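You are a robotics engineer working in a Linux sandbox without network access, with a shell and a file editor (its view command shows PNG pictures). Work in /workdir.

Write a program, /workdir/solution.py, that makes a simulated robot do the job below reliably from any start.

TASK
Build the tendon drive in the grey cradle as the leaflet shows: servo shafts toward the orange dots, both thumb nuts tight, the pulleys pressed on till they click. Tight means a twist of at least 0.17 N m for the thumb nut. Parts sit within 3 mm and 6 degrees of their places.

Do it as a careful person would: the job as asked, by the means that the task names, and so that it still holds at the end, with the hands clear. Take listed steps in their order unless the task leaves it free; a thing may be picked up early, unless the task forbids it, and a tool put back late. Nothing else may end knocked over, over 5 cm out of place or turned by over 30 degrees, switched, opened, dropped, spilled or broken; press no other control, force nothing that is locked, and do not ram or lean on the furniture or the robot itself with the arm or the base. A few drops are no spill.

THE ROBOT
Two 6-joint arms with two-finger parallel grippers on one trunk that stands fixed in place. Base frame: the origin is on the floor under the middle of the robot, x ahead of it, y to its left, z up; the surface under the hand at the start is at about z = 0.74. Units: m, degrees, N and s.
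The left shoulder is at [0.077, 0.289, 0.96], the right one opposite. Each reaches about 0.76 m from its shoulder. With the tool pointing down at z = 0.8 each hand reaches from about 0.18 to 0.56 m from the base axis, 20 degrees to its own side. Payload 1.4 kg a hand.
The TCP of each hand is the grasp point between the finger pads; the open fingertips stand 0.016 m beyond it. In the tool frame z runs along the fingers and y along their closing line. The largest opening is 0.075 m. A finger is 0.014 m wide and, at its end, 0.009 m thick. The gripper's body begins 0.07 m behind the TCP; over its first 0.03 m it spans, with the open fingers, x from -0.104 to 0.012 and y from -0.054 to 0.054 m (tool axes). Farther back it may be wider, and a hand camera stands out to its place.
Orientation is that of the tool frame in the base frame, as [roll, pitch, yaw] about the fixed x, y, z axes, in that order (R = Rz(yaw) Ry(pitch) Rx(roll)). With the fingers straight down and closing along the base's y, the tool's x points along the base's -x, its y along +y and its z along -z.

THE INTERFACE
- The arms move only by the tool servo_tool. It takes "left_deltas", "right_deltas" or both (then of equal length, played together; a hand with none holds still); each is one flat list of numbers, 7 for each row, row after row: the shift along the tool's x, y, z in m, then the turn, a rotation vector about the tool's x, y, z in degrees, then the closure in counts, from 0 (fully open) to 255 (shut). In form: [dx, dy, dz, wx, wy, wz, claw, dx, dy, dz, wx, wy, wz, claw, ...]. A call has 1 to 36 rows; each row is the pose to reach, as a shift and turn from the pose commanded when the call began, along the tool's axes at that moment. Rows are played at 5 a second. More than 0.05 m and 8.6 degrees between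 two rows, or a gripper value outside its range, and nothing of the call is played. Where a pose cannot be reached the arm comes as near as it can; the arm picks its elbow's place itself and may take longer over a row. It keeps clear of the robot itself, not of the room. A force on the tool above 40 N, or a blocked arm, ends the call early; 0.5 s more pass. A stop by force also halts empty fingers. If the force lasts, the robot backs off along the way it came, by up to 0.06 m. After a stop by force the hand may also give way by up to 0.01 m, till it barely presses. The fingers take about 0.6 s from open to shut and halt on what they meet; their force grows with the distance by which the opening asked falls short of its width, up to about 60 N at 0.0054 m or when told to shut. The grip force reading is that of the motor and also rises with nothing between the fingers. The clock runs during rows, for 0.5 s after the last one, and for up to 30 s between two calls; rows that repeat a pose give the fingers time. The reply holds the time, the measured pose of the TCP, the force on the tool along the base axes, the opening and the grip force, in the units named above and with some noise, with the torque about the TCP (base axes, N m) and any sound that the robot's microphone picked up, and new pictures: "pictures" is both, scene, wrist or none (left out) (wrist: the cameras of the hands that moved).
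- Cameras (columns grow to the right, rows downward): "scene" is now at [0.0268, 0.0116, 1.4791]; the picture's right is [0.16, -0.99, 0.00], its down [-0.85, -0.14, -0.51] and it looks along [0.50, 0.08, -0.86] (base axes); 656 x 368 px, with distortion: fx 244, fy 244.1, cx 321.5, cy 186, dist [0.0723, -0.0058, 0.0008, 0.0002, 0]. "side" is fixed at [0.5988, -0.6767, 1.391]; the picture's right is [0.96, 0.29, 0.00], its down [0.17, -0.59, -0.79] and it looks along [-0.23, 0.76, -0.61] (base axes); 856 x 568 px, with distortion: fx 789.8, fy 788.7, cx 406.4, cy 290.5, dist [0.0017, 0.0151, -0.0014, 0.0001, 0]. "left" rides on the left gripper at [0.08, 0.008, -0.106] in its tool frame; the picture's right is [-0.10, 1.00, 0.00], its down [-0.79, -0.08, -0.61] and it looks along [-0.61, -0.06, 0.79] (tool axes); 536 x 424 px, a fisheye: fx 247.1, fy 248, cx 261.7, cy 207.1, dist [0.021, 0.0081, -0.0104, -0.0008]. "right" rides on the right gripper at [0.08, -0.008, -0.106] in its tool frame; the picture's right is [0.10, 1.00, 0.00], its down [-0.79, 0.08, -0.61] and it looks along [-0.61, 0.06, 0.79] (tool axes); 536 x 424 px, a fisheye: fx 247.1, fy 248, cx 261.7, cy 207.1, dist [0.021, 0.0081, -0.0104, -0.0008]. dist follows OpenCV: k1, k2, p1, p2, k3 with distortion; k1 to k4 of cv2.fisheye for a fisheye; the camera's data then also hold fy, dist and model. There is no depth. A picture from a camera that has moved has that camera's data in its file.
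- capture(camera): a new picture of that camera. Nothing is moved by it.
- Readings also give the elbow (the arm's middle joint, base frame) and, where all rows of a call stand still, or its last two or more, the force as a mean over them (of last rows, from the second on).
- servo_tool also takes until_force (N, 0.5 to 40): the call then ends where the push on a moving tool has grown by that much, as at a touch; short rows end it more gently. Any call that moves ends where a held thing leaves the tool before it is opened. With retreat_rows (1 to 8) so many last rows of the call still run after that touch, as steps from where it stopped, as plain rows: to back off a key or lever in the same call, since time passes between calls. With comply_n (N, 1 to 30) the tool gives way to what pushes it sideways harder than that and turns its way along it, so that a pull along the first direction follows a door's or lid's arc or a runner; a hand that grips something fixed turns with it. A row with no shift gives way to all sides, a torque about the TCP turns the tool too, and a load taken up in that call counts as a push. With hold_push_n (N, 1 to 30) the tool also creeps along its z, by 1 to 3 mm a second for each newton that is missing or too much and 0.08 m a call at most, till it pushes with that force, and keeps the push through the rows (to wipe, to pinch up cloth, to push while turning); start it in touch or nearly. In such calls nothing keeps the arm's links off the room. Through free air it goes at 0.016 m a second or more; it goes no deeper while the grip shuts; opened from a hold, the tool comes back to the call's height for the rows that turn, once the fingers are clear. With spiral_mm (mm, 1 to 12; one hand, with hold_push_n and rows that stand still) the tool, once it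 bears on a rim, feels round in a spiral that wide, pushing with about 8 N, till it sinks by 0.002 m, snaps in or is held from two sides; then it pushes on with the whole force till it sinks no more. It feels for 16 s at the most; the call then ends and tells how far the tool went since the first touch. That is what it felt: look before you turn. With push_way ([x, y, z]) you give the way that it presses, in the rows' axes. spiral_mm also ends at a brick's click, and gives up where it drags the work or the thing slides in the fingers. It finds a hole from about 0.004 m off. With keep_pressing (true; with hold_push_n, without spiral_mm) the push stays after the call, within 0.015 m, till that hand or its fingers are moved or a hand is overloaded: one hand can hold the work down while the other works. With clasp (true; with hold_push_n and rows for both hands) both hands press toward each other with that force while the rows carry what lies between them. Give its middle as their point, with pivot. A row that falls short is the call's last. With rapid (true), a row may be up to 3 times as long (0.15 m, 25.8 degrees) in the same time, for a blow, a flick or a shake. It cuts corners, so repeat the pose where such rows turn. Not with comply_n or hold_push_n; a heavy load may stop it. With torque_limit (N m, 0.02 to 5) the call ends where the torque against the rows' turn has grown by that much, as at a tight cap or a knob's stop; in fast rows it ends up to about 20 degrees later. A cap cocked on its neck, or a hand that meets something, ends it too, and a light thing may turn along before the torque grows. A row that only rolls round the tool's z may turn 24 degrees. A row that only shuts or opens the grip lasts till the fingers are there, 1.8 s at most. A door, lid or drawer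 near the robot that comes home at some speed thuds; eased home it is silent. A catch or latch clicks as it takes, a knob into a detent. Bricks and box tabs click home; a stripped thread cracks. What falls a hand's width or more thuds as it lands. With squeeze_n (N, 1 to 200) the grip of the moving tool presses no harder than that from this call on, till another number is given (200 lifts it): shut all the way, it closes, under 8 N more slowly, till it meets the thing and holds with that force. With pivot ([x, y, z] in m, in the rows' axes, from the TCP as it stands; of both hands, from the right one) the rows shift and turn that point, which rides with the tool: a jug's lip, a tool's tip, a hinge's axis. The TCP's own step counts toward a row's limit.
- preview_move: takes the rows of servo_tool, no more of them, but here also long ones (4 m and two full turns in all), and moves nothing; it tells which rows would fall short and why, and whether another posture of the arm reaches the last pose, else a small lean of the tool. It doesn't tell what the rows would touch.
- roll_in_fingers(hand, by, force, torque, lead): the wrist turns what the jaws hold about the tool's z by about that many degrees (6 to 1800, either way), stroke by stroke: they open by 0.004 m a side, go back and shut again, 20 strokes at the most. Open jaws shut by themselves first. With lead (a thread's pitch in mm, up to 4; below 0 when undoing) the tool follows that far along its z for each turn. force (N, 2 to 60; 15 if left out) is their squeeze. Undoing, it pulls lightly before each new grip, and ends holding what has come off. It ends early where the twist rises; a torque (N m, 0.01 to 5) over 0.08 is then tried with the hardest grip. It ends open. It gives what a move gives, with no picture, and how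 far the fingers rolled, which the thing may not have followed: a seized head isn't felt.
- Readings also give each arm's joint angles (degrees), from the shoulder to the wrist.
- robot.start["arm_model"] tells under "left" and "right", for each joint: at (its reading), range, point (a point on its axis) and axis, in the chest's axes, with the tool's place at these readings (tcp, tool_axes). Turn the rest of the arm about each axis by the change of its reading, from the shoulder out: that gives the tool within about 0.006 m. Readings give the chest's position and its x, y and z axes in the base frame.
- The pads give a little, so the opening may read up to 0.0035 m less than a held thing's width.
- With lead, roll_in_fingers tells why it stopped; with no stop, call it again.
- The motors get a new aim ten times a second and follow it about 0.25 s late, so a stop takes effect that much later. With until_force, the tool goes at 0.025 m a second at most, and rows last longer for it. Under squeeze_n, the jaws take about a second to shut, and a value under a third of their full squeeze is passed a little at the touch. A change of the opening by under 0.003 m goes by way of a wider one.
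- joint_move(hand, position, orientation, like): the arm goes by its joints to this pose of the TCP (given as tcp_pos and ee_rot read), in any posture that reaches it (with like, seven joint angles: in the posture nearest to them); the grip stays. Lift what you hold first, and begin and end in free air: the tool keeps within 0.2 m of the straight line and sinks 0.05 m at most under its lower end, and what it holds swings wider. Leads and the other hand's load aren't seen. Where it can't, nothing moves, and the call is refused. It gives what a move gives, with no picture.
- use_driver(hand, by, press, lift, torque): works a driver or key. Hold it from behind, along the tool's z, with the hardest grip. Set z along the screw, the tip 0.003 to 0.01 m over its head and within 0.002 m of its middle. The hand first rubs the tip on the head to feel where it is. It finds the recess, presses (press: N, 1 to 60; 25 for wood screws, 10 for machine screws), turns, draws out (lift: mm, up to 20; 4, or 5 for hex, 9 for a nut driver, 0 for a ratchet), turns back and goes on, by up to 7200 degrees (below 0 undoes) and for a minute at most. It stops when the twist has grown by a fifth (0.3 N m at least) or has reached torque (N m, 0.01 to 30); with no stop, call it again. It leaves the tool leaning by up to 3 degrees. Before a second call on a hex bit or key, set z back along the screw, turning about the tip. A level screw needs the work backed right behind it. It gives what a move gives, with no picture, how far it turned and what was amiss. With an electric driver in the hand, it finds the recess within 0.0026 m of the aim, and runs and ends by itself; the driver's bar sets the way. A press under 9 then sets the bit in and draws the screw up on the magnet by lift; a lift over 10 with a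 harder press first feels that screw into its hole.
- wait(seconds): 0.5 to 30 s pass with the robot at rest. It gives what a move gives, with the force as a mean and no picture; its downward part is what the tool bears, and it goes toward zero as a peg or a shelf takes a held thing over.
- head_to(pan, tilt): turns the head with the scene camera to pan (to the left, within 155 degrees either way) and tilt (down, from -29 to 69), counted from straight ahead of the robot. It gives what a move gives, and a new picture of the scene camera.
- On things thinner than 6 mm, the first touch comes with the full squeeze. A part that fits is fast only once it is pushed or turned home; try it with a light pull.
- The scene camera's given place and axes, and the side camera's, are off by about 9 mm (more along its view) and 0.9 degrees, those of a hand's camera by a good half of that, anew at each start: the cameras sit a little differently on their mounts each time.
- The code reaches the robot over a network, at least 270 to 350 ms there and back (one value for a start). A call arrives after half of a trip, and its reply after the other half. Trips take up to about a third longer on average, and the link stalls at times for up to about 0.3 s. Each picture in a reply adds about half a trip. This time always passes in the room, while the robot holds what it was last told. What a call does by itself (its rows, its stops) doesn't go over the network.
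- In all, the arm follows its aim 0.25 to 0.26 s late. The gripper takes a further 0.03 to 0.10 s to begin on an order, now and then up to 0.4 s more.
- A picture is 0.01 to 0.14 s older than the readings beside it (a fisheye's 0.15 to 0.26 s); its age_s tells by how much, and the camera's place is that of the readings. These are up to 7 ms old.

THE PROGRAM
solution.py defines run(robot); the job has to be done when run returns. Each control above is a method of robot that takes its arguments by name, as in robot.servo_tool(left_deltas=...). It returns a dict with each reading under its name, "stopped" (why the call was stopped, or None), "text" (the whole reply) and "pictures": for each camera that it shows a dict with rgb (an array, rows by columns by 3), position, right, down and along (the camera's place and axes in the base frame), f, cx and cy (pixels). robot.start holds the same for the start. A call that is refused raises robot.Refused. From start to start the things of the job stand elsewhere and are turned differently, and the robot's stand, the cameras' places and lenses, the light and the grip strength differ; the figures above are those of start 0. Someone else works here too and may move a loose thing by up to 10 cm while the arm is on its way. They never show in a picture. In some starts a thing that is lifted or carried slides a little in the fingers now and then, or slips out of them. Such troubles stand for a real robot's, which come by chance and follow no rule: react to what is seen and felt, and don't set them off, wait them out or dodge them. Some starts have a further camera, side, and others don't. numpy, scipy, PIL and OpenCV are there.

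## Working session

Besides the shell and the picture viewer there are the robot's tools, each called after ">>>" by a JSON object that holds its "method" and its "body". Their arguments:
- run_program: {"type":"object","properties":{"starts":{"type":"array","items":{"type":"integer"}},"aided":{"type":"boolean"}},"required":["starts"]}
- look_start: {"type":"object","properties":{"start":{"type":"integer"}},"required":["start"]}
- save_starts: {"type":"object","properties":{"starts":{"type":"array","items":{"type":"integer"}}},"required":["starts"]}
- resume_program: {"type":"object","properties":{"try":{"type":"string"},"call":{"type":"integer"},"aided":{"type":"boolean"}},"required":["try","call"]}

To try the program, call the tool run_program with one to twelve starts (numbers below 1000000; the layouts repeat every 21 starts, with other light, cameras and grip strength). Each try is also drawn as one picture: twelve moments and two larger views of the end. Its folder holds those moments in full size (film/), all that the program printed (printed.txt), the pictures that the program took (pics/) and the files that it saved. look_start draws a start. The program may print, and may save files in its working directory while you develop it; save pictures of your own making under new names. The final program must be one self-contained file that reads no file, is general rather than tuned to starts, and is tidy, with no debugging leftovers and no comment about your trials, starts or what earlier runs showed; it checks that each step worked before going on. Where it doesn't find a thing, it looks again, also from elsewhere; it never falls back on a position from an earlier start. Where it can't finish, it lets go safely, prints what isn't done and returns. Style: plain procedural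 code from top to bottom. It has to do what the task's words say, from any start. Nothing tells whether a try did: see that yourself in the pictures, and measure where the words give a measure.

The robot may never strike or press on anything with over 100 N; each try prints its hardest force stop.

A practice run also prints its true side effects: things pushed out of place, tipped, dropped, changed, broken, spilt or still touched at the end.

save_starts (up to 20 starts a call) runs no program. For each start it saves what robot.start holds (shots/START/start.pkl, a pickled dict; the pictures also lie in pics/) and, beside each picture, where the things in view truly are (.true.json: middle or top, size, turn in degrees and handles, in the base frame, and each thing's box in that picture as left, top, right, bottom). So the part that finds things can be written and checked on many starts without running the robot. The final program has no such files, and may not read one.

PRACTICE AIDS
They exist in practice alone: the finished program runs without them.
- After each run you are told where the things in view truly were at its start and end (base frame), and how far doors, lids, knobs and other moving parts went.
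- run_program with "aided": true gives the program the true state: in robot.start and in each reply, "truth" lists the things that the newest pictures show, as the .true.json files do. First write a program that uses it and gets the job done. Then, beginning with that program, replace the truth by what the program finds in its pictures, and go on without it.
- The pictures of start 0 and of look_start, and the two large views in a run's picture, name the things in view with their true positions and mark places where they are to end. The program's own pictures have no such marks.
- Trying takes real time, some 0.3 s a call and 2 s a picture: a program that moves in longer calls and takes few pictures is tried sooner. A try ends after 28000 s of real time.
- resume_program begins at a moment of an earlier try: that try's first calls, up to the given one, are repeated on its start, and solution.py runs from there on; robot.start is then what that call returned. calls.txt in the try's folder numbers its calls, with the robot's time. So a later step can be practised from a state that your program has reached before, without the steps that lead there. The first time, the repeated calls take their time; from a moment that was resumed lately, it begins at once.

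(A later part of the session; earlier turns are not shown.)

```bash
cd /workdir; cat dev/src/4_planning.py dev/src/8_run.py
```

```text
# ---------------------------------------------------------------- choosing grasps

def gripper_points():
    """Points on the gripper, its camera and the wrist in mm: x, y, z, and how far each moves with the opening."""
    points = []
    for z in range(16, -45, -4):
        front, thick = np.interp(-z, (-16, -1, 19, 36, 45), (-6, -16, -32, -49, -62)), np.interp(-z, (-16, 12, 35, 50), (8, 9, 16, 22))
        points += itertools.product(np.linspace(front, 7.5, int(-front / 7) + 3), (0, thick), [z])
    points += itertools.product(np.linspace(-100, 8, 8), (0, 12, 25), [-45])
    fingers = [(x, y * side, z, side / 2) for x, y, z in points for side in (-1, 1)]
    body = itertools.product(np.linspace(-104, 12, 6), np.linspace(-54, 54, 6), [-70], [0])
    camera = [(x, y, z, 0) for x, z in ((70, -113), (80, -106), (86, -101), (97, -116), (107.5, -131.5)) for y in range(-21, 22, 7)]
    wrist = itertools.product((-80, -8), (-36, 36), [-195], [0])
    return np.array([*fingers, *body, *camera, *wrist], float)


GRIPPER = gripper_points()
HEADROOM = 0.006 * (GRIPPER[:, 2] < -44)  # kept over things by the points that are far from the fingertips
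PADS = np.array([0, 0, 0.008])
MARGINS = (2, 4, 7, 12, 20)  # room beside the gripper, in mm
LAST_RESORT = 1000
CRAMPED = (np.inf, 2 * LAST_RESORT, 9, 5, 2.5, 1, 0)  # the cost of hitting a thing, of brushing it, and of having each of the margins
HOVER, LOOSE = 0.055, 0.007
STAND_FRONT, STAND_TOP = 0.185, 0.885  # the robot's own stand
STROKE_COST = 600  # for a nut, this over the length of its strokes
TIPPING = 80  # by how much a fallen part is turned toward upright in one move
FAR_GRASPS = (  # for round parts at the end of the reach: tilt, the fingertips' height and how short of the middle the pads are in mm, cost
    (53, 2, 2, 7), (55, 2, 2, 8), (56, 3, 4, 10), (53, 6, 3, 11), (57, 5, 4, 13), (50, 8, 4, 14), (54, 8.5, 4, 16), (58, 8, 4, 17))
SPINS = np.array([frame(turn=yawed(angle)) for angle in range(0, 360, 10)])


def gripper_at(poses, gap):
    """The gripper's points for a tool pose, or for a stack of them."""
    points = GRIPPER[:, :3] / 1e3 + np.outer(GRIPPER[:, 3], [0, gap, 0])
    return points @ np.swapaxes(poses[..., :3, :3], -1, -2) + poses[..., None, :3, 3]


def grasp_at(heading, tilt, place, lowest, roll=0.0):
    """The tool's pose on a thing, with the pads at a place and their lowest corner at a height."""
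    turn = tool_turn(heading, tilt, roll)
    return frame([*(place - (turn @ PADS)[:2]), lowest - 0.016 * turn[2, 2] + 0.007 * abs(turn[2, 0])], turn)


@functools.cache
def grasps_for(kind, fall):
    """For each way to hold a part: the tool's pose on it, the skew with which the tool comes to it, the width there,
    the opening to come with, the cost, and whether the part can be fitted so or only be put somewhere better."""
    if any(fall):
        lie, size = lying(kind, fall), BOUNDS[kind]["hi"] * [2, 2, 1]
        *place, height = carry(lie, [0, 0, 0.0287 if kind == "servo" else 0.007])
        ways = [(fall[0], size[0 if fall[0] else 1])] + [(90, size[2])] * (fall == ON_EDGE)
        rows = [(inv(lie) @ grasp_at(heading + turn, tilt, place, max(0.002, height - 0.011, tilt / 1e3 - 0.051)), 0, width, width + 0.014,
                 abs(tilt - 10) / 20, False) for turn, width in ways for heading in (0, 180) for tilt in np.arange(-32, 59, 3)]
        rows += [(inv(lie) @ grasp_at(heading, tilt, carry(lie, [-0.009, 0, 0.0192])[:2], 0.004), 0, 0.036, 0.048, 5, False)
                 for heading in (0, 180) for tilt in range(-20, 21, 10) if fall[0]]
    elif kind == "servo":
        rows = [(grasp_at(heading, tilt, (0, 0), 0.0215), 0, 0.0196, 0.034, tilt / 12, tilt <= 35) for heading in (0, 180) for tilt in range(0, 56, 5)]
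        rows += [(grasp_at(heading, tilt, (0, 0), 0.0215), 0, 0.054, 0.068, 3 + tilt / 12, False) for heading in (90, 270) for tilt in range(0, 56, 5)]
        rows += [(grasp_at(90 - 90 * end, 55, (-0.012 * end, 0), 0.0215), skew, 0.0196, 0.04, 9 + abs(skew) / 3, False)
                 for end in (-1, 1) for skew in (-14, 0, 14)]
    elif kind == "plate":
        levels = [(-0.004, 0, 0), (0.0001, 0, 1), (-0.002, -12, 30), (-0.002, 12, 30)]
        levels += [(-0.005 - abs(roll) / 12e3, roll, abs(roll) / 2) for roll in (-12, -8, -4, 4, 8, 12)]
        rows = [(grasp_at(90 * end, tilt, (0, along / 1e3), lowest, roll), 0, 0.0468, 0.06,
                 cost + tilt ** 2 / 500 + abs(along) / 10 + 10 * (abs(along) == 90), tilt <= 40 and abs(along) <= 40 and cost < 30)
                for end in (-1, 1) for tilt in range(-20, 51, 10) for along in (*range(-40, 41, 10), -84 * end, -90, 90) for lowest, roll, cost in levels]
    else:
        width, lowest = 2 * BOUNDS[kind]["hi"][0], 0.003 if kind == "nut" else 0.002
        rows = [(grasp_at(0, tilt, (0, 0), lowest), 0, width, width + 0.014, tilt / 8, tilt <= 30) for tilt in range(0, 51, 5)]
        rows += [(frame(turn=yawed(heading)) @ grasp_at(0, tilt, (-short / 1e3, 0), low / 1e3), 0, width, width + 0.014, cost, False)
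                 for tilt, low, short, cost in FAR_GRASPS for heading in (0, 5)]
    grasps = dict(zip(("pose", "skew", "width", "gap", "cost", "fits"), map(np.array, zip(*rows))))
    return dict(grasps, approach=np.array([spun(pose, carry(pose, PADS), skew) for pose, skew in zip(grasps["pose"], grasps["skew"])]))


def cells_of(points):
    return ((points[..., :2] - GRID[0, 0, :2] + STEP / 2) * 1e3)[..., ::-1]


def relief_of(ground, things):
    """A map of the height of all that stands on the table, a pixel to a mm."""
    heights = cv2.resize(ground, None, fx=STEP * 1e3, fy=STEP * 1e3, interpolation=cv2.INTER_NEAREST)
    solids = [carry(thing["pose"], outline([shape], np.ones(3), 0.002)[0]) for thing in things for shape in SHAPES[thing["kind"]]]
    for points in sorted(solids, key=lambda points: points[:, 2].max()):
        cv2.fillConvexPoly(heights, cv2.convexHull(np.rint(cells_of(points)).astype(np.int32)), points[:, 2].max() - TABLE)
    return heights


def reliefs_of(ground, things):
    """That map a little too low, and then a little too high and widened by each of the margins."""
    heights = relief_of(ground, things)
    reliefs, heights = [heights - 0.003], np.where(heights > 0.001, heights + 0.002, heights)
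    for growth in np.diff((0, *MARGINS)):
        heights = cv2.dilate(heights, cv2.getStructuringElement(cv2.MORPH_ELLIPSE, (2 * growth + 1, 2 * growth + 1)))
        reliefs.append(heights)
    return reliefs


def strain_at(arm, poses):
    """The cost of poses to the joints: infinite beyond a limit, and high where the elbow is so straight that the arm wobbles."""
    joints = joints_for(arm["hand"], poses)
    room = np.minimum(joints - np.maximum(LOW, LOW + arm["offsets"]), HIGH + arm["offsets"] - joints).min(-1)
    return np.where(room > 0, 3 / (1 + np.abs(room) / 4) + np.interp(joints[..., 2], (24, 32, 38, 46), (13, 6, 2.5, 0)), np.inf)


def costs_at(arm, poses, gaps, reliefs, hover=HOVER):
    """How ill the tool comes down to each of a stack of poses; infinite where it can't."""
    costs = (strain_at(arm, poses) + strain_at(arm, raised(poses, hover))) / 2
    for failed in arm["failed"]:
        costs += 4 * (np.abs((poses - failed) * [1, 1, 1, 15]).max((-1, -2)) < 0.3)
    gaps = np.broadcast_to(gaps, costs.shape)
    for gap in np.unique(gaps):
        some = np.isfinite(costs) & (gaps == gap)
        points = gripper_at(poses[some], gap)
        cells = cells_of(points)
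        heights = np.where((points[..., 0] < STAND_FRONT) & (points[..., 2] < STAND_TOP), -1, points[..., 2] - TABLE)
        heights = np.maximum(heights - HEADROOM, np.minimum(heights, 0.001))
        costs[some] += np.take(CRAMPED, sum((heights > pixels_at(relief, cells)).all(-1) for relief in reliefs))
    return costs


def grasp_costs(arm, kind, pose, tools, gaps, reliefs, hover=HOVER):
    """The costs of the tool's poses on a part, by grasp and by spin; only round parts have more than one spin."""
    spins = SPINS if kind in ROUND else SPINS[:1]
    return costs_at(arm, pose @ spins @ tools[:, None], gaps[:, None], reliefs, hover)


def longest_stroke(costs):
    """The spin at which the longest clockwise run of possible spins begins, and its length in degrees."""
    runs = [np.argmax(np.isinf(np.roll(costs[::-1], first + 1))) for first in range(len(costs))]
    return int(np.argmax(runs)), 10 * (max(runs) - 1)


def fitting_costs(arm, kind, pose, reliefs):
    """Like grasp_costs, for putting a part in its place in the cradle; a nut needs room for long strokes."""
    grasps = grasps_for(kind, UPRIGHT)
    costs = grasp_costs(arm, kind, pose, grasps["pose"], grasps["width"] + LOOSE, reliefs, 0.04) + np.where(grasps["fits"], 0, np.inf)[:, None]
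    for row in costs if kind == "nut" else ():
        first, length = longest_stroke(np.where(row < 8, row, np.inf))
        row[:] = np.inf
        row[first] = STROKE_COST / length if length >= 40 else np.inf
    return costs


def best_move(arm, thing, picking, goal, placing):
    """The cheapest grasp to take a thing to a goal with, given the costs at both ends."""
    grasps = grasps_for(thing["kind"], thing["fall"])
    totals = picking.min(1) + placing.min(1) + grasps["cost"]
    best = totals.argmin()
    return {"arm": arm, "thing": thing, "cost": totals[best], "width": grasps["width"][best], "gap": grasps["gap"][best],
            "grasp": grasps["pose"][best], "approach": SPINS[picking[best].argmin()] @ grasps["approach"][best],
            "goal": goal @ SPINS[placing[best].argmin()], "place": None, "ease": placing[best].min()}


def free_spots(job, kind, fall, reliefs):
    """Some poses for a part on the bare table, clear of all else, from those nearest to the cradle and the robot.
    One that is not upright may roll, and keeps farther from the table's edge."""
    bounds = cv2.dilate(job["ground"], np.ones((31, 31) if any(fall) else (15, 15), np.uint8))
    spots = GRID[::8, ::8][bounds[::8, ::8] == 0]
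    distances = np.linalg.norm(spots - job["built"][0]["pose"][:3, 3] + [0.1, 0, 0], axis=1)
    spots = spots[np.argsort(distances)[:(distances < 0.45).sum()]]
    poses = np.array([frame(spot) for spot in spots])[:, None] @ SPINS[::3] @ lying(kind, fall)
    points = points_of(thing_at(kind, np.eye(4)))[::3] @ np.swapaxes(poses[..., :3, :3], -1, -2) + poses[..., None, :3, 3]
    poses = poses[~pixels_at(reliefs[-1], cells_of(points)).any(-1)][:900]
    return poses[::11 if len(poses) > 500 else 5 if len(poses) > 200 else 1]


def plan_move(job, things):
    """The best next move for one of some like things: to its place, or toward upright if it has fallen over,
    or else to a spot from which that can be done."""
    arms, kind, fall = job["arms"], things[0]["kind"], things[0]["fall"]
    standing = without(job["loose"], things[0]) if things[0].get("perched") else job["loose"]
    grasps, reliefs = grasps_for(kind, fall), reliefs_of(job["ground"], job["built"] + standing)

    def picking_at(pose, reliefs):
        return {arm["hand"]: grasp_costs(arm, kind, pose, grasps["approach"], grasps["gap"], reliefs) for arm in arms}

    def placing_at(arm, pose):
        play_room = REST_HEIGHT if kind == "plate" else 0.004 * any(fall)
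        return grasp_costs(arm, kind, raised(pose, play_room), grasps["pose"], grasps["gap"], reliefs)

    def direct_move(thing, picking):
        return min((dict(best_move(arm, thing, picking[arm["hand"]], goal, placing), place=number)
                    for arm, number, goal, placing in ends), key=lambda move: move["cost"])

    if any(fall):
        tipped = np.multiply(fall, max(0, 1 - TIPPING / np.linalg.norm(fall)))
        ends = [(arm, None, goal, placing_at(arm, goal)) for goal in free_spots(job, kind, tipped, reliefs) for arm in arms]
    else:
        goals = {number: job["built"][0]["pose"] @ place for number, place in missing(job, kind).items()}
        ends = [(arm, number, goal, fitting_costs(arm, kind, goal, reliefs)) for number, goal in goals.items() for arm in arms]
    starts = [(thing, picking_at(thing["pose"], reliefs_of(job["ground"], job["built"] + without(job["loose"], thing)))) for thing in things]
    best = min((direct_move(thing, picking) for thing, picking in starts), key=lambda move: move["cost"])
    for pose in free_spots(job, kind, fall, reliefs) if best["cost"] > 13 else ():
        onward = direct_move(thing_at(kind, pose, fall), picking_at(pose, reliefs))["cost"] + 6
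        for arm in arms if onward < best["cost"] else ():
            placing = placing_at(arm, pose)
            for thing, picking in starts:
                move = best_move(arm, thing, picking[arm["hand"]], pose, placing)
                best = min(best, dict(move, cost=move["cost"] / 2 + onward), key=lambda move: move["cost"])
    return best


# ---------------------------------------------------------------- the job

def move_next(job, kind):
    """Takes one part of a kind to its place, or a step toward it."""
    if job["begun"]:
        go_on_with(job, job["begun"])
        return
    things = seek(job, kind)
    move = plan_move(job, [thing for thing in things if any(thing["fall"]) or thing.get("perched")][:1] or things)
    for _ in range(2):
        tell(move)  # dev
        arm = move["arm"]
        move = plan_move(job, [inspect(job, move)])
        if move["arm"] is arm:
            break
    tell(move)  # dev
    thing = move["thing"]
    if move["cost"] > LAST_RESORT and kind == "plate" and not job["drawn"] and kind not in job["drops"]:
        draw_nearer(job, thing)
        return
    if np.isinf(move["cost"]) and kind in SMALL:  # at the end of the reach it is seen at a slant, and may be nearer than it seems
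        thing["pose"] = frame((shoulder_of(arm["hand"]) - thing["pose"][:3, 3]) * [0.02, 0.02, 0]) @ thing["pose"]
        move = plan_move(job, [thing])
        tell(move)  # dev
    if np.isinf(move["cost"]):
        raise Setback(f"the {kind} is out of the hands' reach")
    fetch(job, move)
    checkpoint(job, move, "held")  # dev
    if move["place"] is None:
        set_down(job, move["arm"], move["goal"])
    else:
        install(job, move)


def recover(job, arm):
    """Frees a hand after a setback. A part that it still holds goes back to where it came from."""
    load = arm["load"]
    if load and gap_of(arm) > 0.01:
        job["begun"] = None
        rise(arm, 0.03)
        set_down(job, arm, load["origin"])
    else:
        if load:
            job["drops"][load["kind"]], job["in vain"][load["kind"]] = load_of(arm)["pose"], []
        arm["load"] = None
        let_go(arm, max(0.035, gap_of(arm) + 0.01) if gap_of(arm) < 0.06 else 0.075)
        show("setback", look(arm), [], [])  # dev


def attempt(job, step, *arguments):
    """Does a step; after a setback, frees the hands. Tells whether the step worked."""
    try:
        step(job, *arguments)
        return True
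    except (Setback, job["robot"].Refused) as setback:
        print(setback)
        note("SETBACK", setback)  # dev
    for _, arm in itertools.product(range(3), job["arms"]):
        try:
            if not arm["parked"]:
                recover(job, arm)
                park(arm)
        except (Setback, job["robot"].Refused) as setback:
            print(setback)
            note("SETBACK", setback)  # dev
    return False


def run(robot):
    job = {"robot": robot, "arms": [new_arm(robot, hand) for hand in SIDE], "built": [], "loose": [],
           "ground": np.zeros(GRID.shape[:2], np.float32), "drops": {}, "drawn": False, "begun": None, "in vain": {kind: [] for kind in PLACES}}
    if attempt(job, calibrate) or attempt(job, calibrate):
        build(job)
    undone = [f"{len(missing(job, kind))} x {kind}" for kind in PLACES if missing(job, kind)]
    print("Not done: " + ", ".join(undone) if undone else "The tendon drive is built.")


def build(job):
    """Fits the parts in the leaflet's order; it stops at a kind of part that fails time after time."""
    for kind in PLACES:
        worked = []
        while missing(job, kind) and len(worked) < 30 and worked[-7:] != [False] * 7:
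            checkpoint(job, None, kind)  # dev
            worked.append(attempt(job, move_next, kind))
        if missing(job, kind):
            break
    attempt(job, make_way)
    checkpoint(job, None, "end")  # dev
```

```bash
cd /workdir; cat dev/src/1_geometry.py dev/src/6_survey.py; cat tmp/t21.py
```

```text
"""Builds the tendon drive in its cradle: three servos, the clamp plate, two thumb nuts, three pulleys.

The head camera finds the parts. The hand cameras measure them by fitting their shapes to the edges in the
picture, and the same fits of the cradle tell how far the arms' joints lie from their readings.
Lengths are in m and angles in degrees; shapes are given in mm.
"""
import functools
import itertools

import cv2
import numpy as np
from scipy.optimize import least_squares
from scipy.spatial.transform import Rotation

TABLE = 0.74
UP = np.array([0.0, 0.0, 1.0])
SIDE = {"left": 1.0, "right": -1.0}


# ---------------------------------------------------------------- poses and the arms' geometry

def rot(vector):
    return cv2.Rodrigues(np.asarray(vector, float))[0]


def rotvec(pose):
    return Rotation.from_matrix(pose[..., :3, :3]).as_rotvec()


def frame(position=(0, 0, 0), turn=np.eye(3)):
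    pose = np.eye(4)
    pose[:3, :3] = turn
    pose[:3, 3] = position
    return pose


def inv(pose):
    return np.linalg.inv(pose)


def carry(pose, points):
    return np.asarray(points) @ pose[:3, :3].T + pose[:3, 3]


def yawed(degrees):
    return rot(UP * np.radians(degrees))


def yaw_of(pose):
    return np.degrees(np.arctan2(pose[1, 0], pose[0, 0]))


def raised(pose, height):
    return frame(UP * height) @ pose


def spun(pose, point, degrees):
    """The pose turned about the upright line through a point."""
    return frame(point, yawed(degrees)) @ frame(-np.asarray(point)) @ pose


def apart(one, other):
    """The distance and the angle between two poses."""
    return np.linalg.norm(one[:3, 3] - other[:3, 3]), np.degrees(np.linalg.norm(rotvec(inv(one) @ other)))


def between(one, other, share):
    return frame(one[:3, 3] + share * (other - one)[:3, 3], one[:3, :3] @ rot(share * rotvec(inv(one) @ other)))


def tool_turn(heading, tilt, roll=0.0):
    """Fingers down, the camera behind them as seen along heading, the tips leaning ahead by tilt."""
    return yawed(heading) @ rot([np.radians(roll), 0, 0]) @ rot([0, -np.radians(tilt), 0]) @ np.diag([-1.0, 1.0, -1.0])


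def shoulder_of(hand):
    return np.array([0.06, 0.3 * SIDE[hand], 0.96])


UPPER_ARM, FOREARM, ELBOW_STRAIGHT = 0.264, 0.25224, 13.76
LOW = np.array([-100.0, -85.0, ELBOW_STRAIGHT + 7, -85.0, 12.0, -115.0])
HIGH = np.array([100.0, 115.0, 165.0, 85.5, 168.0, 115.0])


def joints_for(hand, pose):
    """The six joint angles for a tool pose, or for a stack of them; out of reach, the elbow comes out straight."""
    side, x, z = SIDE[hand], pose[..., :3, 0], pose[..., :3, 2]
    wrist = pose[..., :3, 3] - 0.044 * x - 0.1663 * z - shoulder_of(hand)
    swing = np.arctan2(wrist[..., 1], wrist[..., 0])
    out = np.stack([np.cos(swing), np.sin(swing), 0 * swing], -1)
    across = np.cross(UP, out)
    ahead = np.cross(z, across)
    ahead /= np.linalg.norm(ahead, axis=-1, keepdims=True) + 1e-12
    bend = wrist - 0.074 * np.cross(across, ahead)
    far, high = (bend * out).sum(-1) - 0.02, bend[..., 2]
    elbow = np.arccos(np.clip((far ** 2 + high ** 2 - UPPER_ARM ** 2 - FOREARM ** 2) / (2 * UPPER_ARM * FOREARM), -1, 1))
    shoulder = np.arctan2(far, high) - np.arctan2(FOREARM * np.sin(elbow), UPPER_ARM + FOREARM * np.cos(elbow))
    elbow = elbow + np.radians(ELBOW_STRAIGHT)
    pitch = np.arctan2(-ahead[..., 2], (ahead * out).sum(-1)) - shoulder - elbow + np.pi
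    lean = np.pi / 2 + side * np.arcsin(np.clip((z * across).sum(-1), -1, 1))
    roll = side * np.arctan2((np.cross(ahead, x) * z).sum(-1), -(ahead * x).sum(-1))
    return np.degrees(np.stack([-side * swing, shoulder, elbow, pitch, lean, roll], -1))


def pose_at(hand, joints):
    side = SIDE[hand]
    swing, shoulder, elbow, pitch, lean, roll = np.radians(joints)
    out = np.array([np.cos(swing), -side * np.sin(swing), 0.0])
    across = np.array([-out[1], out[0], 0.0])
    fore, level = shoulder + elbow - np.radians(ELBOW_STRAIGHT), shoulder + elbow + pitch - np.pi
    bend = 0.02 * out + UPPER_ARM * (np.sin(shoulder) * out + np.cos(shoulder) * UP) + FOREARM * (np.sin(fore) * out + np.cos(fore) * UP)
    ahead, down = np.cos(level) * out - np.sin(level) * UP, -np.sin(level) * out - np.cos(level) * UP
    z = np.sin(lean) * down - side * np.cos(lean) * across
    x = side * np.sin(roll) * np.cross(z, ahead) - np.cos(roll) * ahead
    return frame(shoulder_of(hand) + bend + 0.074 * down + 0.044 * x + 0.1663 * z, np.column_stack([x, np.cross(z, x), z]))



# ---------------------------------------------------------------- getting one's bearings

OFFSET_SPREAD = np.array([1.0, 1.5, 1.5, 2.0, 1.5, 3.5])
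GAZES = ((0, 56), (20, 50), (-20, 62), (0, 42))  # the head's pan and tilt
SURE, DOUBTFUL = 0.55, 0.4  # the share of its edges that a thing must show to be taken for real: anywhere, and where it is expected


def head_view(job, pan, tilt):
    """A picture from the head with both arms out of its way; once the cradle's place is known, the camera's is set by it."""
    make_way(job)
    view = view_of(job["robot"].head_to(pan=pan, tilt=tilt)["pictures"]["scene"])
    if job["built"]:
        cradle = job["built"][0]
        view["pose"] = cradle["pose"] @ inv(job["first guess"]) @ view["pose"]
        seen = locate(view, cradle, job["built"], 0.03, 3)
        view["pose"] = cradle["pose"] @ inv(seen["pose"]) @ view["pose"]
    return view


def ground_in(view, known):
    """The heights of what bounds the bare table: pale boards and walls are tall, other things low, the floor nothing."""
    paint = pixels_at(view["paint"], project(view, GRID))
    rough = cv2.morphologyEx(((paint != WOOD) & ~covered(view, known, GRID)).astype(np.uint8), cv2.MORPH_CLOSE, np.ones((5, 5), np.uint8))
    rough = cv2.morphologyEx(rough, cv2.MORPH_OPEN, np.ones((21, 21), np.uint8)) > 0
    floor = np.cumsum(~rough, 0) == 0
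    pale = rough & (cv2.blur((rough & np.isin(paint, (WHITE, GREY))).astype(np.float32), (21, 21)) > 0.25)
    tall = np.minimum(3.5 * STEP * np.cumsum(pale, 0), 0.4) * pale
    return cv2.dilate(np.maximum(tall, np.where(floor, 1e-5, 0.04) * rough).astype(np.float32), np.ones((3, 5), np.uint8))


def solve_offsets(job, sights):
    """The joints' offsets and the cradle's place that agree best with how the hand cameras saw the cradle."""
    def cradle_at(guess):
        return frame([*guess[:2], TABLE], yawed(guess[2]))

    def misses(guess):
        rows = [guess[3:] / np.tile(OFFSET_SPREAD, 2), (guess[:3] - first) / [0.02, 0.02, 2]]
        for number, joints, seen in sights:
            arm = job["arms"][number]
            miss = inv(cradle_at(guess)) @ pose_at(arm["hand"], joints + guess[3:].reshape(2, 6)[number]) @ arm["mount"] @ seen
            rows += [miss[:3, 3] / 0.0008, np.degrees(rotvec(miss)) / 0.25]
        return np.concatenate(rows)

    first = np.array([*job["first guess"][:2, 3], yaw_of(job["first guess"])])
    best = least_squares(misses, [*first, *np.zeros(12)], x_scale=[0.01, 0.01] + [1] * 13, loss="soft_l1", f_scale=2)
    job["built"][0]["pose"] = cradle_at(best.x)
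    for arm, offsets in zip(job["arms"], best.x[3:].reshape(2, 6)):
        arm["offsets"] = offsets
    note("  solved", mm(best.x[:2]), np.round(best.x[2:], 1), "worst", np.round(np.abs(best.fun[15:]).max(), 1))  # dev


def calibrate(job):
    """Finds the cradle, and lets each hand look at it from three sides."""
    job["built"] = []
    for gaze in GAZES:
        found = find(head_view(job, *gaze), "cradle", [], 1)
        if found and found[0]["share"] > 0.45:
            break
    else:
        raise Setback("the cradle was not found")
    job["built"], job["first guess"], sights = found, found[0]["pose"], []
    for number, arm in enumerate(job["arms"]):
        given, views = arm["mount"], []
        for share in (0.5, 0.0, 1.0, 0.25, 0.75):
            poses = viewpoints(job, arm, job["built"][0]["pose"][:3, 3] + 0.02 * UP, 0.11)
            if not poses or sum(sight[0] == number for sight in sights) == 3:
                break
            travel(arm, poses[round(share * (len(poses) - 1))])
            views.append(look(arm))
            arm["mount"] = find_mount(given, views)
            view = dict(views[-1], pose=tool_of(arm) @ arm["mount"])
            seen = locate(view, job["built"][0], [], 0.07, 12, (20, 20, 20, 5, 5, 8))
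            seen = fit([view], seen, [], seen["pose"], (20, 20, 20, 5, 5, 8))
            note(arm["hand"], "cradle", round(seen["share"], 2), mm(seen["pose"][:3, 3] - job["built"][0]["pose"][:3, 3]))  # dev
            show("cradle", view, [seen])  # dev
            if seen["share"] > SURE:
                sights.append((number, joints_for(arm["hand"], read_pose(arm["reply"], arm["hand"])), inv(view["pose"]) @ seen["pose"]))
                solve_offsets(job, sights)
        park(arm)
    job["arms"] = [arm for number, arm in enumerate(job["arms"]) if sum(sight[0] == number for sight in sights) > 1]
    if not job["arms"]:
        raise Setback("the hand cameras did not find the cradle")


def missing(job, kind):
    """The places for this kind of part that are still empty, by their numbers."""
    taken = [thing["place"] for thing in job["built"] if thing["kind"] == kind]
    return {number: place for number, place in enumerate(PLACES[kind]) if number not in taken}


def loose_of(job, kind):
    return [thing for thing in job["loose"] if thing["kind"] == kind]


def bare_table(job, kind):
    """Where a part may lie: on the table around the cradle and within reach, but not where a hand has looked for it in vain."""
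    bare = ((job["ground"] == 0) | (kind == "plate")) & (np.linalg.norm(GRID - job["built"][0]["pose"][:3, 3], axis=-1) < 0.48)
    bare &= np.any([np.linalg.norm(GRID - shoulder_of(hand), axis=-1) < 0.77 for hand in SIDE], axis=0)
    for point in job["in vain"][kind]:
        bare &= np.linalg.norm((GRID - point)[..., :2], axis=-1) > 0.015
    return bare


def survey(job, gaze):
    """Finds the loose parts in a picture from the head, and gives that. What a hand has measured stays if the head agrees."""
    view, loose = head_view(job, *gaze), [thing for thing in loose_of(job, "rest") if thing.get("bare")]
    for kind in ("plate", "servo", "pulley", "nut"):
        for thing in find(view, kind, job["built"] + loose, len(missing(job, kind)), bare_table(job, kind)) if missing(job, kind) else ():
            same = [old for old in loose_of(job, kind) if old.get("measured") and np.linalg.norm((middle_of(old) - middle_of(thing))[:2]) < 0.016]
            if same or thing["share"] > SURE:
                loose.append((same + [thing])[0])
        if kind == "plate" and not any(thing["kind"] == "rest" for thing in loose):
            loose += [thing_at("rest", raised(thing["pose"], -REST_HEIGHT)) for thing in loose]
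        if kind == "plate" and gaze == GAZES[0]:
            job["ground"] = ground_in(view, job["built"] + loose)
    job["loose"] = loose
    note("survey", [(thing["kind"][:2], *mm(middle_of(thing)[:2], 0), round(thing.get("share", 0), 2)) for thing in loose])  # dev
    show("survey", view, job["built"] + loose)  # dev
    return view


def sweep(job, kind, point):
    """Looks for a part around a point with a hand's camera."""
    arm = min(job["arms"], key=lambda arm: np.linalg.norm(shoulder_of(arm["hand"]) - point))
    view = look_at(job, point, arm, frame(turn=tool_turn(0, 0)))
    others, near = job["built"] + job["loose"], np.linalg.norm(GRID - point, axis=-1) < 0.15
    for pose in likely_places(view, kind, others, 2, bare_table(job, kind) & near) if view else ():
        found = identify(view, thing_at(kind, pose), others, job["drops"].get(kind))
        note("  sweep", mm(point[:2], 0), round(found["share"], 2), mm(middle_of(found)[:2], 0), found["fall"])  # dev
        show("sweep", view, [found], others)  # dev
        if found["share"] > SURE:
            job["loose"].append(dict(found, measured=True))
            return


def stray_in(views, kind, known, relief, point):
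    """The point in space, near a given one, where pictures show most of a kind's paint that the known things don't account for."""
    (paints, half, *_), near = LOOKS[kind], np.linalg.norm((GRID - point)[..., :2], axis=-1) < 0.15
    heights, amounts = np.arange(0.005, 0.065, 0.006), []
    for height in heights:
        points, strange = GRID[near] + height * UP, np.zeros(near.shape, np.float32)
        for view in views:
            spots, eye = project(view, points), view["pose"][:3, 3]
            paint, expected = pixels_at(view["paint"], spots), cast(known, eye, points - eye)[1] // 2
            strange[near] += np.isin(paint, paints) & (paint != expected) & (pixels_at(view["clear"], spots) > 0)
        amounts.append(cv2.GaussianBlur(strange ** 2 * (pixels_at(relief, cells_of(GRID)) < height), (0, 0), max(half) / STEP / 2))
    level, *cell = np.unravel_index(np.argmax(amounts), np.shape(amounts))
    return GRID[tuple(cell)] + heights[level] * UP


def soundness(thing, relief):
    """The share of a thing's edges that were met, less the share of it that would lie inside other things."""
    points = points_of(thing)
    return thing["share"] - (points[:, 2] - TABLE + 0.004 < pixels_at(relief, cells_of(points))).mean()


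def find_perched(views, kind, others, relief, point):
    """Fits a part that lies anyhow, on or against other things, to pictures from several sides."""
    tips = [(pitch, roll, 0) for pitch in (-15, 0, 15) for roll in (-35, 0, 35)] if kind == "plate" else [
        yawed(way) @ [0, tip, 0] for tip in range(0, 181, 30)
        for way in np.linspace(0, 360, 1 + int(11 * np.sin(np.radians(tip))) * (kind == "servo"), endpoint=False)]
    point, tries = stray_in(views, kind, others, relief, point), []
    for tip in tips:
        thing = thing_at(kind, frame(turn=rot(np.radians(tip))))
        thing["pose"] = frame(point - middle_of(thing)) @ thing["pose"]
        thing["pose"] = search(views[0], thing, others, *((0.04, range(0, 360, 8)) if kind == "plate" else (0.015, range(0, 360, 20))), 3.0)
        tries.append(fit(views, thing, others, frame(middle_of(thing)), ANYHOW, (12, 8, 5, 3)))
    tries = sorted(tries, key=lambda thing: soundness(thing, relief))[-6:]
    found = max((fit(views, thing, others, frame(middle_of(thing)), ANYHOW, (8, 5, 3, 2, 2)) for thing in tries), key=lambda thing: soundness(thing, relief))
    return levelled(dict(found, fall=max([UPRIGHT] + FALLS[kind], key=lambda fall: lying(kind, fall)[2, :3] @ found["pose"][2, :3])))


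def rummage(job, kind, point):
    """Looks from three sides for a part that has not come to lie flat near a point. Gives it in a list, if it is there."""
    poses, arm = max(((viewpoints(job, arm, point, 0.12), arm) for arm in job["arms"]), key=lambda choice: len(choice[0]))
    if len(poses) < 3:
        return []
    make_way(job, arm)
    arm["opening"], others, views = 0.06, job["built"] + job["loose"], []
    for pose in poses[len(poses) // 2], poses[0], poses[-1]:
        travel(arm, pose)
        views.append(look_at_work(job, arm))
    found = find_perched(views, kind, others, relief_of(job["ground"], others), point)
    note("  rummage", round(found["share"], 2), mm(middle_of(found), 0), found["fall"], round(np.degrees(np.arccos(found["pose"][2, 2]))), found.get("perched"), truth_miss(arm, found))  # dev
    show("rummage", views[-1], [found], others)  # dev
    return [found] if found["share"] > 0.45 else []


def seek(job, kind):
    """The loose parts of a kind. While some are not accounted for, the head looks from other angles, and then
    the hands look where one was dropped, where the head saw something like one, and all round the cradle."""
    for gaze in GAZES:
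        view = survey(job, gaze)
        if len(loose_of(job, kind)) == len(missing(job, kind)):
            return loose_of(job, kind)
    if kind in job["drops"]:
        job["loose"] += rummage(job, kind, np.array([*job["drops"][kind][:2, 3], TABLE + 0.02]))
    points = [np.array([*job["drops"][kind][:2, 3], TABLE])] if kind in job["drops"] else []
    points += [pose[:3, 3] for pose in likely_places(view, kind, job["built"] + job["loose"], 2, bare_table(job, kind))]
    points += [carry(job["built"][0]["pose"], [x, y, 0]) for x in (0.08, -0.08, 0.22) for y in (0, 0.2, -0.2)]
    for point in points:
        if len(loose_of(job, kind)) < len(missing(job, kind)):
            sweep(job, kind, point)
    if not loose_of(job, kind):
        job["in vain"][kind] = []
        raise Setback(f"no {kind} was found")
    return loose_of(job, kind)
import sys;sys.path.insert(0,'/workdir/dev')
from lib import *
def fake_job(s):
    T=truth_things(s);cx,cy=CP[s]
    ground=np.zeros(GRID.shape[:2],np.float32);ground[GRID[...,1]>cy+0.42]=0.4;ground[GRID[...,0]<cx-0.155]=0.0001
    ground=np.maximum(ground,np.clip((GRID[...,0]-cx-0.275)*3.5,0,0.4)*(GRID[...,1]>cy-0.17)*(GRID[...,1]<cy+0.17)).astype(np.float32);ground[(GRID[...,1]<cy-0.42)]=0.05
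    return dict(arms=[dict(hand=h,offsets=np.zeros(6),failed=[]) for h in SIDE],built=T[:1],loose=T[1:],ground=ground)
def describe(m):
    g=m['thing']['pose']@m['approach'];tilt=np.degrees(np.arcsin(-g[2,0]));roll=np.degrees(np.arcsin(g[2,1]));kind=m['thing']['kind'];h=m['grasp']
    skew=apart(m['approach'],m['grasp'])[1]
    e=[joints_for(m['arm']['hand'],raised(p,0.02))[2] for p in (g,m['goal']@m['grasp'])]
    return '%s%s%.0f%s(%.0f%s)'%(m['arm']['hand'][0].upper(),'*' if m['place'] is None else '',tilt,'/%.0f/r%.0f/s%.0f'%((h[1,3]+0.008*h[1,2])*1e3,roll,skew) if kind=='plate' else 'e' if m['width']>0.05 else '',m['cost'],''.join(' %s%.0f'%(n,x) for n,x in zip('ab',e) if x<40))
if __name__=='__main__':
  kinds=[a for a in sys.argv[1:] if not a.isdigit()] or list(PLACES)
  for s in [int(a) for a in sys.argv[1:] if a.isdigit()] or range(21):
    job=fake_job(s);out=[];t0=time.time()
    for kind in PLACES:
        out.append('| '+kind[:2])
        if kind not in kinds:
            job['loose']=[t for t in job['loose'] if t['kind']!=kind];job['built']+=[dict(thing_at(kind,job['built'][0]['pose']@p),place=n) for n,p in enumerate(PLACES[kind])];continue
        while missing(job,kind) and any(t['kind']==kind for t in job['loose']) and len(out)<25:
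            m=plan_move(job,[t for t in job['loose'] if t['kind']==kind])
            if np.isinf(m['cost']): out.append('FAIL');job['loose']=[t for t in job['loose'] if t['kind']!=kind];break
            out.append(describe(m))
            job['loose']=[t for t in job['loose'] if t is not m['thing']]
            if m['place'] is None: job['loose'].append(thing_at(kind,m['goal']))
            else: job['built'].append(dict(thing_at(kind,m['goal']),place=m['place']))
    print(s,' '.join(out),'%.0fs'%(time.time()-t0),flush=True)
```

```bash
cd /workdir; cat tmp/t66.py; ls runs | tail -30; grep -h -B3 -A8 "leaned0" runs/035*/notes.txt | cut -c1-170 | head -120
```

```text
import glob,re
for f in sorted(glob.glob('/workdir/runs/03[0-3]_*/notes.txt')):
    L=open(f).read().split('\n');on=False;seq=[];out=[]
    for l in L:
        if 'CHECKPOINT pulley' in l or 'CHECKPOINT end' in l:
            on=True
            if seq: out.append(' '.join(seq))
            seq=[]
        if not on: continue
        m=re.search(r'(landed|pressed|hard|stuck) \[([^\]]*)\].*F \[([^\]]*)\] ?(click)?',l)
        if m:
            z=float(m[2].split()[2]);F=float(m[3].split(',')[2])
            if m[1] in('pressed','hard'): seq.append('%s%.0f/%.0fN%s'%(m[1][0],z,F,'!' if m[4] else ''))
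        m=re.search(r'MOVE pulley.* (left|right) tilt (\S+) .*-> (\S+)',l)
        if m: seq=[m[1][0]+m[2]+'>'+m[3]]
    out=[o for o in out if 'N' in o]
    if out: print(f.split('/')[3],' | '.join(out))
032_start139
032_start141
032_start142
032_start145
032_start146
033_start126
033_start131
033_start133
033_start135
033_start136
033_start137
033_start139
033_start141
033_start142
033_start145
033_start146
033_start87
034_start87
035_start147
035_start148
035_start149
035_start150
035_start153
035_start154
035_start155
035_start157
035_start159
035_start161
035_start164
035_start167
749 1498s     lined [ 0.3  1.  11. ] [-0.3  0.  -0. ] F [6.7, -5.2, 0.2] 
751 1501s     landed [ 1.2 -1.3  8.8] [ 0.  -0.3 -0. ] F [-0.8, -0.5, 2.9] 
753 1506s     pressed [-2.5  1.1 -1.5] [-0.8  0.  -0.2] F [-2.3, 0.3, 13.9] 
755 1512s     leaned0 [-2.3  0.3 -1.8] [-1.4  0.2 -0.4] F [-4.8, 1.8, 15.3] 
756 1514s        ERR [0.1 1.2 0. ] true [10. 38. 49.] tilt 7
758 1520s     leaned1 [-3.1 -1.1 -1.9] [-0.2  0.1 -0.2] F [-0.7, 0.5, 17.6] 
759 1521s        ERR [0.1 1.2 0. ] true [10. 38. 49.] tilt 7
761 1528s     leaned2 [-2.   1.  -2.2] [-0.5  0.1 -0.3] F [1.1, -1.2, 18.5] 
762 1529s        ERR [0.1 1.2 0. ] true [10. 38. 49.] tilt 7
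764 1536s     leaned3 [-2.5 -0.1 -2.4] [-0.8  0.4 -0.2] F [-0.1, 0.2, 19.8] 
765 1537s        ERR [0.1 1.2 0. ] true [10. 38. 49.] tilt 7
767 1545s     leaned4 [-2.2  1.6 -2.6] [-0.9  0.5 -0.1] F [-4.2, 1.7, 19.9] 
--
782 1587s     work 0.74 [0.7 0.9 0. ] [0.  0.  0.2]
782 1587s     load [0.16, 0.52] [ 3.2 -0.3 -6. ] [-0.1  0.6 -0. ] gap 26.6 ERR [-0.1 -1.6 -1.4] true [10. 38. 51.] tilt 5
782 1587s     stuck [-0.2 -1.6  0.6] [-0.6  0.3 -0.1] F [-0.9, 0.2, 1.0] 
784 1592s     leaned0 [-1.6 -0.5 -3.8] [-0.8  0.4 -0.3] F [-0.6, -0.4, 14.7] 
785 1593s        ERR [0. 0. 0.] true [10. 38. 49.] tilt 5
787 1600s     leaned1 [-2.2 -0.8 -3.7] [-0.3 -0.  -0.2] F [-1.4, 0.3, 15.3] 
788 1601s        ERR [0. 0. 0.] true [10. 38. 49.] tilt 5
790 1608s     leaned2 [-1.1  0.5 -3.7] [-0.4 -0.2 -0.5] F [5.0, -2.4, 18.1] 
791 1609s        ERR [0. 0. 0.] true [10. 38. 49.] tilt 4
793 1616s     leaned3 [-2.3 -0.4 -4.2] [-0.7  0.4 -0.3] F [1.3, -0.8, 18.0] 
794 1617s        ERR [0. 0. 0.] true [10. 38. 49.] tilt 5
796 1625s     leaned4 [-2.3  0.4 -4.4] [-0.3  0.3 -0.2] F [0.6, -0.6, 19.6] 
```

```bash
cd /workdir; sed -i 's#03\[0-3\]_#03[0-5]_#' tmp/t66.py; python3 tmp/t66.py; for d in runs/035*; do if grep -q leaned0 $d/notes.txt; then echo $d; grep -n -A60 "CHECKPOINT pulley" $d/notes.txt | grep -v "leaned[1-7]\|      ERR\|settled\|work " | cut -c1-150 | tail -70; fi; done
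```

```text
030_start101 l-0>1 p-4/17N! | r20>0 p-3/15N! | r30>2 p2/17N p-5/15N!
030_start102 r-0>1 p-2/15N! | r30>2 p-4/16N! | r45>None | l-0>0 p1/17N!
030_start104 l-0>1 p3/18N p-4/14N! | l-0>2 p-3/17N p1/17N p3/18N p3/19N p2/17N p2/18N p2/18N p3/18N p2/18N p2/18N p2/18N p2/20N | l-0>2 p-4/16N | p-5/14N p4/17N p2/18N p3/20N p2/19N p2/18N p3/18N p3/18N p2/18N p3/20N p2/17N p3/19N | l-0>2 p-2/17N p2/17N | p-4/15N p0/17N! | l-0>0 p-5/14N!
030_start85 r20>0 p-3/16N! | r30>1 p-4/16N! | r35>None | l-0>2 p-2/16N!
030_start86 r-0>0 p-4/15N! | l-0>2 p-4/15N! | r15>1 p-2/16N!
030_start90 l-0>1 p4/19N p3/18N p-3/15N | p-3/16N! | l-0>2 p-2/16N! | l25>0 p-3/15N!
030_start91 r-0>0 p-4/16N! | r-0>1 p-7/13N! | r20>2 p-4/16N!
030_start92 r30>0 p-3/17N! | l30>2 p-3/17N! | r30>1 p4/18N p-4/15N!
030_start96 r-0>0 p-3/17N! | r-0>1 p-3/17N! | l-0>2 p-4/15N!
030_start98 r-0>0 p-6/16N! | r-0>1 p-6/15N! | r25>2 p1/17N p2/19N p-0/18N p-6/16N!
031_start104 l-0>1 p-3/15N! | l-0>2 p-3/16N! | l-0>0 p-4/15N!
031_start105 r-0>0 p-2/15N! | r25>2 p-3/15N! | r50>None | l10>1 p5/18N p-3/16N!
031_start109 l20>1 p-6/16N! | r25>0 p-3/16N! | r55>None | l-0>2 p-4/15N!
031_start110 l-0>2 p-2/17N! | r-0>0 p5/18N p-2/16N! | r25>1 p-1/18N!
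031_start114 l10>1 p3/18N p-3/16N! | r25>0 p1/17N p-2/14N! | l55>None | l-0>2 p-3/16N!
031_start115 l-0>1 p6/19N p-2/16N! | l10>0 p-0/18N! | l25>2 p6/19N p-3/14N!
031_start118 r-0>0 p-4/15N! | l-0>2 p-2/17N! | r10>1 p-3/14N!
031_start120 r-0>1 p-3/17N! | r-0>0 p-4/16N! | r20>2 p-4/16N!
031_start121 r-0>0 p-5/15N! | r-0>1 p-6/15N! | r30>2 p-7/15N!
031_start124 r-0>0 p-4/16N! | l5>2 p-1/17N! | l10>1 p-1/17N!
031_start95 l-0>1 p-1/16N! | l-0>2 p-2/17N! | l25>0 p-2/17N!
033_start133 r43>None | r-26>None | r-0>0 p-3/16N! | l52>None | r2>1 p5/18N p3/18N p2/18N h-8/25N p1/17N p3/16N p3/18N h-2/27N p3/18N p4/19N p3/17N h-1/28N p3/17N p3/17N p3/19N h-2/27N | r-0>1 p-2/16N!
033_start87 r-0>1 p3/18N p1/17N p-2/18N h-6/26N
035_start147 r-0>1 p-2/18N! | r25>0 p-3/16N! | r45>None | l-0>2 p-2/17N!
035_start148 r20>0 p-3/16N! | r30>1 p-4/17N! | r35>None | l-0>2 p-2/17N!
035_start149 r-0>0 p-3/15N! | l-0>2 p-5/15N! | r15>1 p-3/17N!
035_start150 r-0>1 p3/16N p2/18N p-4/16N! | l20>2 p0/15N p-2/14N | p-3/17N! | r45>None | r56>None | r-0>0 p-3/16N!
035_start153 l-0>1 p-6/12N! | l-0>2 p-3/14N! | l25>0 p-3/17N!
035_start154 r-0>0 p-3/14N! | r-0>1 p-3/16N! | r20>2 p-3/16N!
035_start155 r30>0 p2/17N p-4/16N! | l30>1 p3/18N p-4/17N! | r30>2 p-4/17N!
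035_start157 l-0>1 p-3/16N! | l10>0 p-1/17N! | l25>2 p-1/17N!
035_start159 r-0>0 p-4/15N! | r-0>1 p-5/16N! | l-0>2 p-4/16N!
035_start161 r-0>0 p-4/15N! | r-0>1 p-4/16N! | r25>2 p-5/17N!
035_start164 l-0>1 p-4/16N! | r20>0 p3/18N p-4/16N! | r30>2 p-5/16N!
035_start167 l-0>1 p-3/17N! | l-0>2 p-4/15N! | l-0>0 p-2/15N!
runs/035_start150
394-729 1460s   gripped 26.6 28.1 28.7 [ 3.1 -0.8  2.5]
395-730 1462s CHECKPOINT held
397-732 1468s     load [0.69, 0.7, 0.08, 0.11] [ 0.3 -0.   3.3] [0.  0.3 0. ] gap 26.6 ERR [-0.2  2.3  2. ] true [12. 35. 82.] tilt 0
399-734 1472s     load [0.65, 0.69, 0.1, 0.09] [0.4 0.1 3.3] [ 0.   0.2 -0. ] gap 26.6 ERR [-0.2  2.1  2.2] true [11. 35. 64.] tilt 0
401-738 1478s     lined [ 0.2 -0.5  9.8] [ 0.1 -0.1 -0. ] F [1.6, -0.5, 0.2] 
402-740 1481s     landed [ 0.1 -1.3  8.3] [-0.1  0.1 -0.1] F [-2.0, 0.8, 3.4] 
403-742 1486s     pressed [-0.7 -3.   0.3] [-0.5 -0.5 -0.1] F [-3.0, 1.2, 15.2] 
405-744 1490s     load [0.08, 0.14] [2.3 0.  0. ] [-0.  0. -0.] gap 26.6 ERR [-0.1 -0.8  2.1] true [10. 32. 53.] tilt 26
406-744 1490s     stuck [-0.1 -4.6  6.1] [-0.4 -0.5 -0.4] F [-2.4, 0.0, 0.3] 
408-749 1498s     lined [ 0.3  1.  11. ] [-0.3  0.  -0. ] F [6.7, -5.2, 0.2] 
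409-751 1501s     landed [ 1.2 -1.3  8.8] [ 0.  -0.3 -0. ] F [-0.8, -0.5, 2.9] 
410-753 1506s     pressed [-2.5  1.1 -1.5] [-0.8  0.  -0.2] F [-2.3, 0.3, 13.9] 
411-755 1512s     leaned0 [-2.3  0.3 -1.8] [-1.4  0.2 -0.4] F [-4.8, 1.8, 15.3] 
427-779 1580s     leaned8 [-5.  -0.2 -3.5] [-0.5 -0.1 -0.5] F [-4.3, 2.2, 23.2] 
430-782 1587s     load [0.16, 0.52] [ 3.2 -0.3 -6. ] [-0.1  0.6 -0. ] gap 26.6 ERR [-0.1 -1.6 -1.4] true [10. 38. 51.] tilt 5
431-782 1587s     stuck [-0.2 -1.6  0.6] [-0.6  0.3 -0.1] F [-0.9, 0.2, 1.0] 
432-784 1592s     leaned0 [-1.6 -0.5 -3.8] [-0.8  0.4 -0.3] F [-0.6, -0.4, 14.7] 
--
453:818 1679s CHECKPOINT pulley
455-820 1685s   check [0.77, 0.77, 0.69] [-0.5 -0.5  0.4] [0.2 1.2 0. ] ERR [ 0.  0. -1.] true [10. 38. 50.] tilt 0
457-826 1694s   gripped 26.8 28.1 29.7 [ 0.2 -0.4 -0. ]
459-829 1699s     load [0.83, 0.86, 0.08, 0.04] [ 0.  -0.1  0.8] [0.1 0.1 0. ] gap 26.8 ERR [-0.   0.2 -0.2] true [10. 37. 87.] tilt 1
461-831 1702s     load [0.8, 0.84, 0.05, 0.01] [-0.6 -0.   1.5] [0.  0.4 0. ] gap 26.8 ERR [0.3 0.7 0.4] true [10. 38. 60.] tilt 1
463-835 1708s     lined [-0.6 -0.3  8.4] [-0.1  0.1 -0.1] F [-0.8, -0.7, -0.7] 
464-837 1712s     landed [-0.7  0.2  0.2] [-0.3  0.1  0.1] F [-0.7, -0.2, -0.1] click
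465-839 1715s     BIASED 264 ERR [0. 0. 0.] true [10. 38. 49.] tilt 1
466-840 1720s     pressed [-3.2 -1.3 -2.7] [-0.9  0.7 -0.1] F [-1.4, 1.3, 16.6] click
468-844 1725s   check [0.77, 0.76, 0.63] [-0.3  0.1 -0.1] [0.1 1.4 0. ] ERR [0. 0. 0.] true [10. 38. 49.] tilt 0
469:844 1725s CHECKPOINT pulley
470-847 1733s survey [('re', 588.0, -47.0, 0), ('pu', 704.0, -158.0, 0.76)]
471-847 1733s MOVE pulley [ 704. -158.] 0 right tilt 45 width 28.1 -> None [ 384. -184.] -40 cost 12.1
472-849 1764s     lies [1.0] -0.36
473-849 1764s   inspect 1.0 [ 1.5 -4.8 -0. ] 0 (0, 0, 0)
474-849 1764s MOVE pulley [ 706. -163.] 0 right tilt 45 width 28.1 -> None [ 384. -184.] -40 cost 12.1
475-851 1789s   sight 0.85 [ 1.1  0.5 -0. ] ERR [-0.5 -0.1 -0. ] true [ 216. -167.    0.] tilt 0
477-854 1796s     table -1.5 [0.3, -0.4, 3.3]
478-856 1798s   sight 0.22 0.56 [4.  5.6 0.3] [-0.2 -0.   0.1] ERR [-15.3 -93.6   0.1] true [233. -73.   0.] tilt 0
480-859 1802s   gripped 5.4 28.1 0.0 [-0.1  1.   0.1]
481-859 1802s SETBACK the fingers missed the pulley
482:865 1814s CHECKPOINT pulley
483-866 1816s survey [('re', 588.0, -47.0, 0), ('pu', 720.0, -66.0, 0.63)]
484-866 1816s MOVE pulley [720. -66.] 0 right tilt 56 width 28.1 -> None [ 384. -184.] -40 cost 16.3
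485-869 1839s     lies [0.93] -0.26
486-869 1839s   inspect 0.93 [ 1.9 -3.5 -0. ] 0 (0, 0, 0)
487-869 1839s MOVE pulley [722. -69.] 0 right tilt 56 width 28.1 -> None [ 384. -184.] -40 cost 15.7
488-871 1858s   sight 0.73 [1.3 1.6 0. ] ERR [-0.   0.4  0. ] true [233. -73.   0.] tilt 0
490-876 1865s   sight 0.66 0.64 [ 1.  -1.3 -0.9] [ 0.8  0.8 -0.6] ERR [ 0.8  1.2 -0.6] true [233. -73.   0.] tilt 0
492-881 1872s   gripped 26.7 28.1 28.2 [-0.   1.7  1.9]
493-882 1874s CHECKPOINT held
494-884 1880s     load [0.79, 0.01, 0.46, 0.34] [-0.   0.1  0. ] [ 0.  -0.3  0. ] gap 26.7 ERR [-2.9  0.5 -1.6] true [-104. -185.   58.] tilt 1
495-887 1886s   set down [-1.   0.1 -1.4]
496:891 1891s CHECKPOINT pulley
497-894 1898s survey [('re', 588.0, -47.0, 0), ('pu', 384.0, -184.0, 0)]
498-894 1898s MOVE pulley [ 384. -184.] -40 right tilt -0 width 28.1 -> 0 [500. -36.] -79 cost 2.7
499-896 1905s     lies [0.97] -0.24
500-896 1905s   inspect 0.97 [-0.5 -2.4  0. ] 0 (0, 0, 0)
501-896 1905s MOVE pulley [ 384. -186.] -40 right tilt -0 width 28.1 -> 0 [500. -36.] -79 cost 2.7
502-898 1910s   sight 0.92 [0.8 0.1 0. ] ERR [-1.3 -2.1  0. ] true [-106. -185.    0.] tilt 0
504-902 1916s     table -0.4 [-0.8, -0.4, 3.1]
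505-904 1919s   sight 0.69 0.73 [-0.5  0.5  0. ] [-0.3  0.3  0.1] ERR [-1.6 -1.6  0.1] true [-106. -185.    0.] tilt 0
507-908 1924s   gripped 26.7 28.1 29.9 [ 0.5 -0.6  0.7]
508-909 1926s CHECKPOINT held
510-912 1935s     load [0.67, 0.68, 0.66, 0.23] [-0.3  0.1 -0.8] [0. 0. 0.] gap 26.7 ERR [ 0.9 -0.5  0.7] true [ 11. -38.  81.] tilt 1
512-914 1939s     load [0.6, 0.62, 0.58, 0.24] [-0.3  0.1 -0.8] [0. 0. 0.] gap 26.7 ERR [-0.1  0.5  0.2] true [ 10. -40.  62.] tilt 1
514-918 1945s     lined [-1.   0.4  9.6] [-0.1 -0.   0.3] F [4.5, 2.3, -0.7] 
515-920 1948s     landed [-0.4  0.3  0.4] [-0.2 -0.2 -0. ] F [8.8, 3.0, 0.6] click
516-922 1951s     BIASED 299 ERR [0. 0. 0.] true [ 10. -38.  49.] tilt 1
517-923 1956s     pressed [-0.4 -2.7 -2.7] [-0.5 -0.1  0.1] F [1.8, 1.6, 16.4] click
519-927 1962s   check [0.93, 0.92, 0.66] [-0.   0.3 -0.1] [-0.3  1.  -0. ] ERR [0. 0. 0.] true [ 10. -38.  49.] tilt 0
520-930 1970s CHECKPOINT end
```

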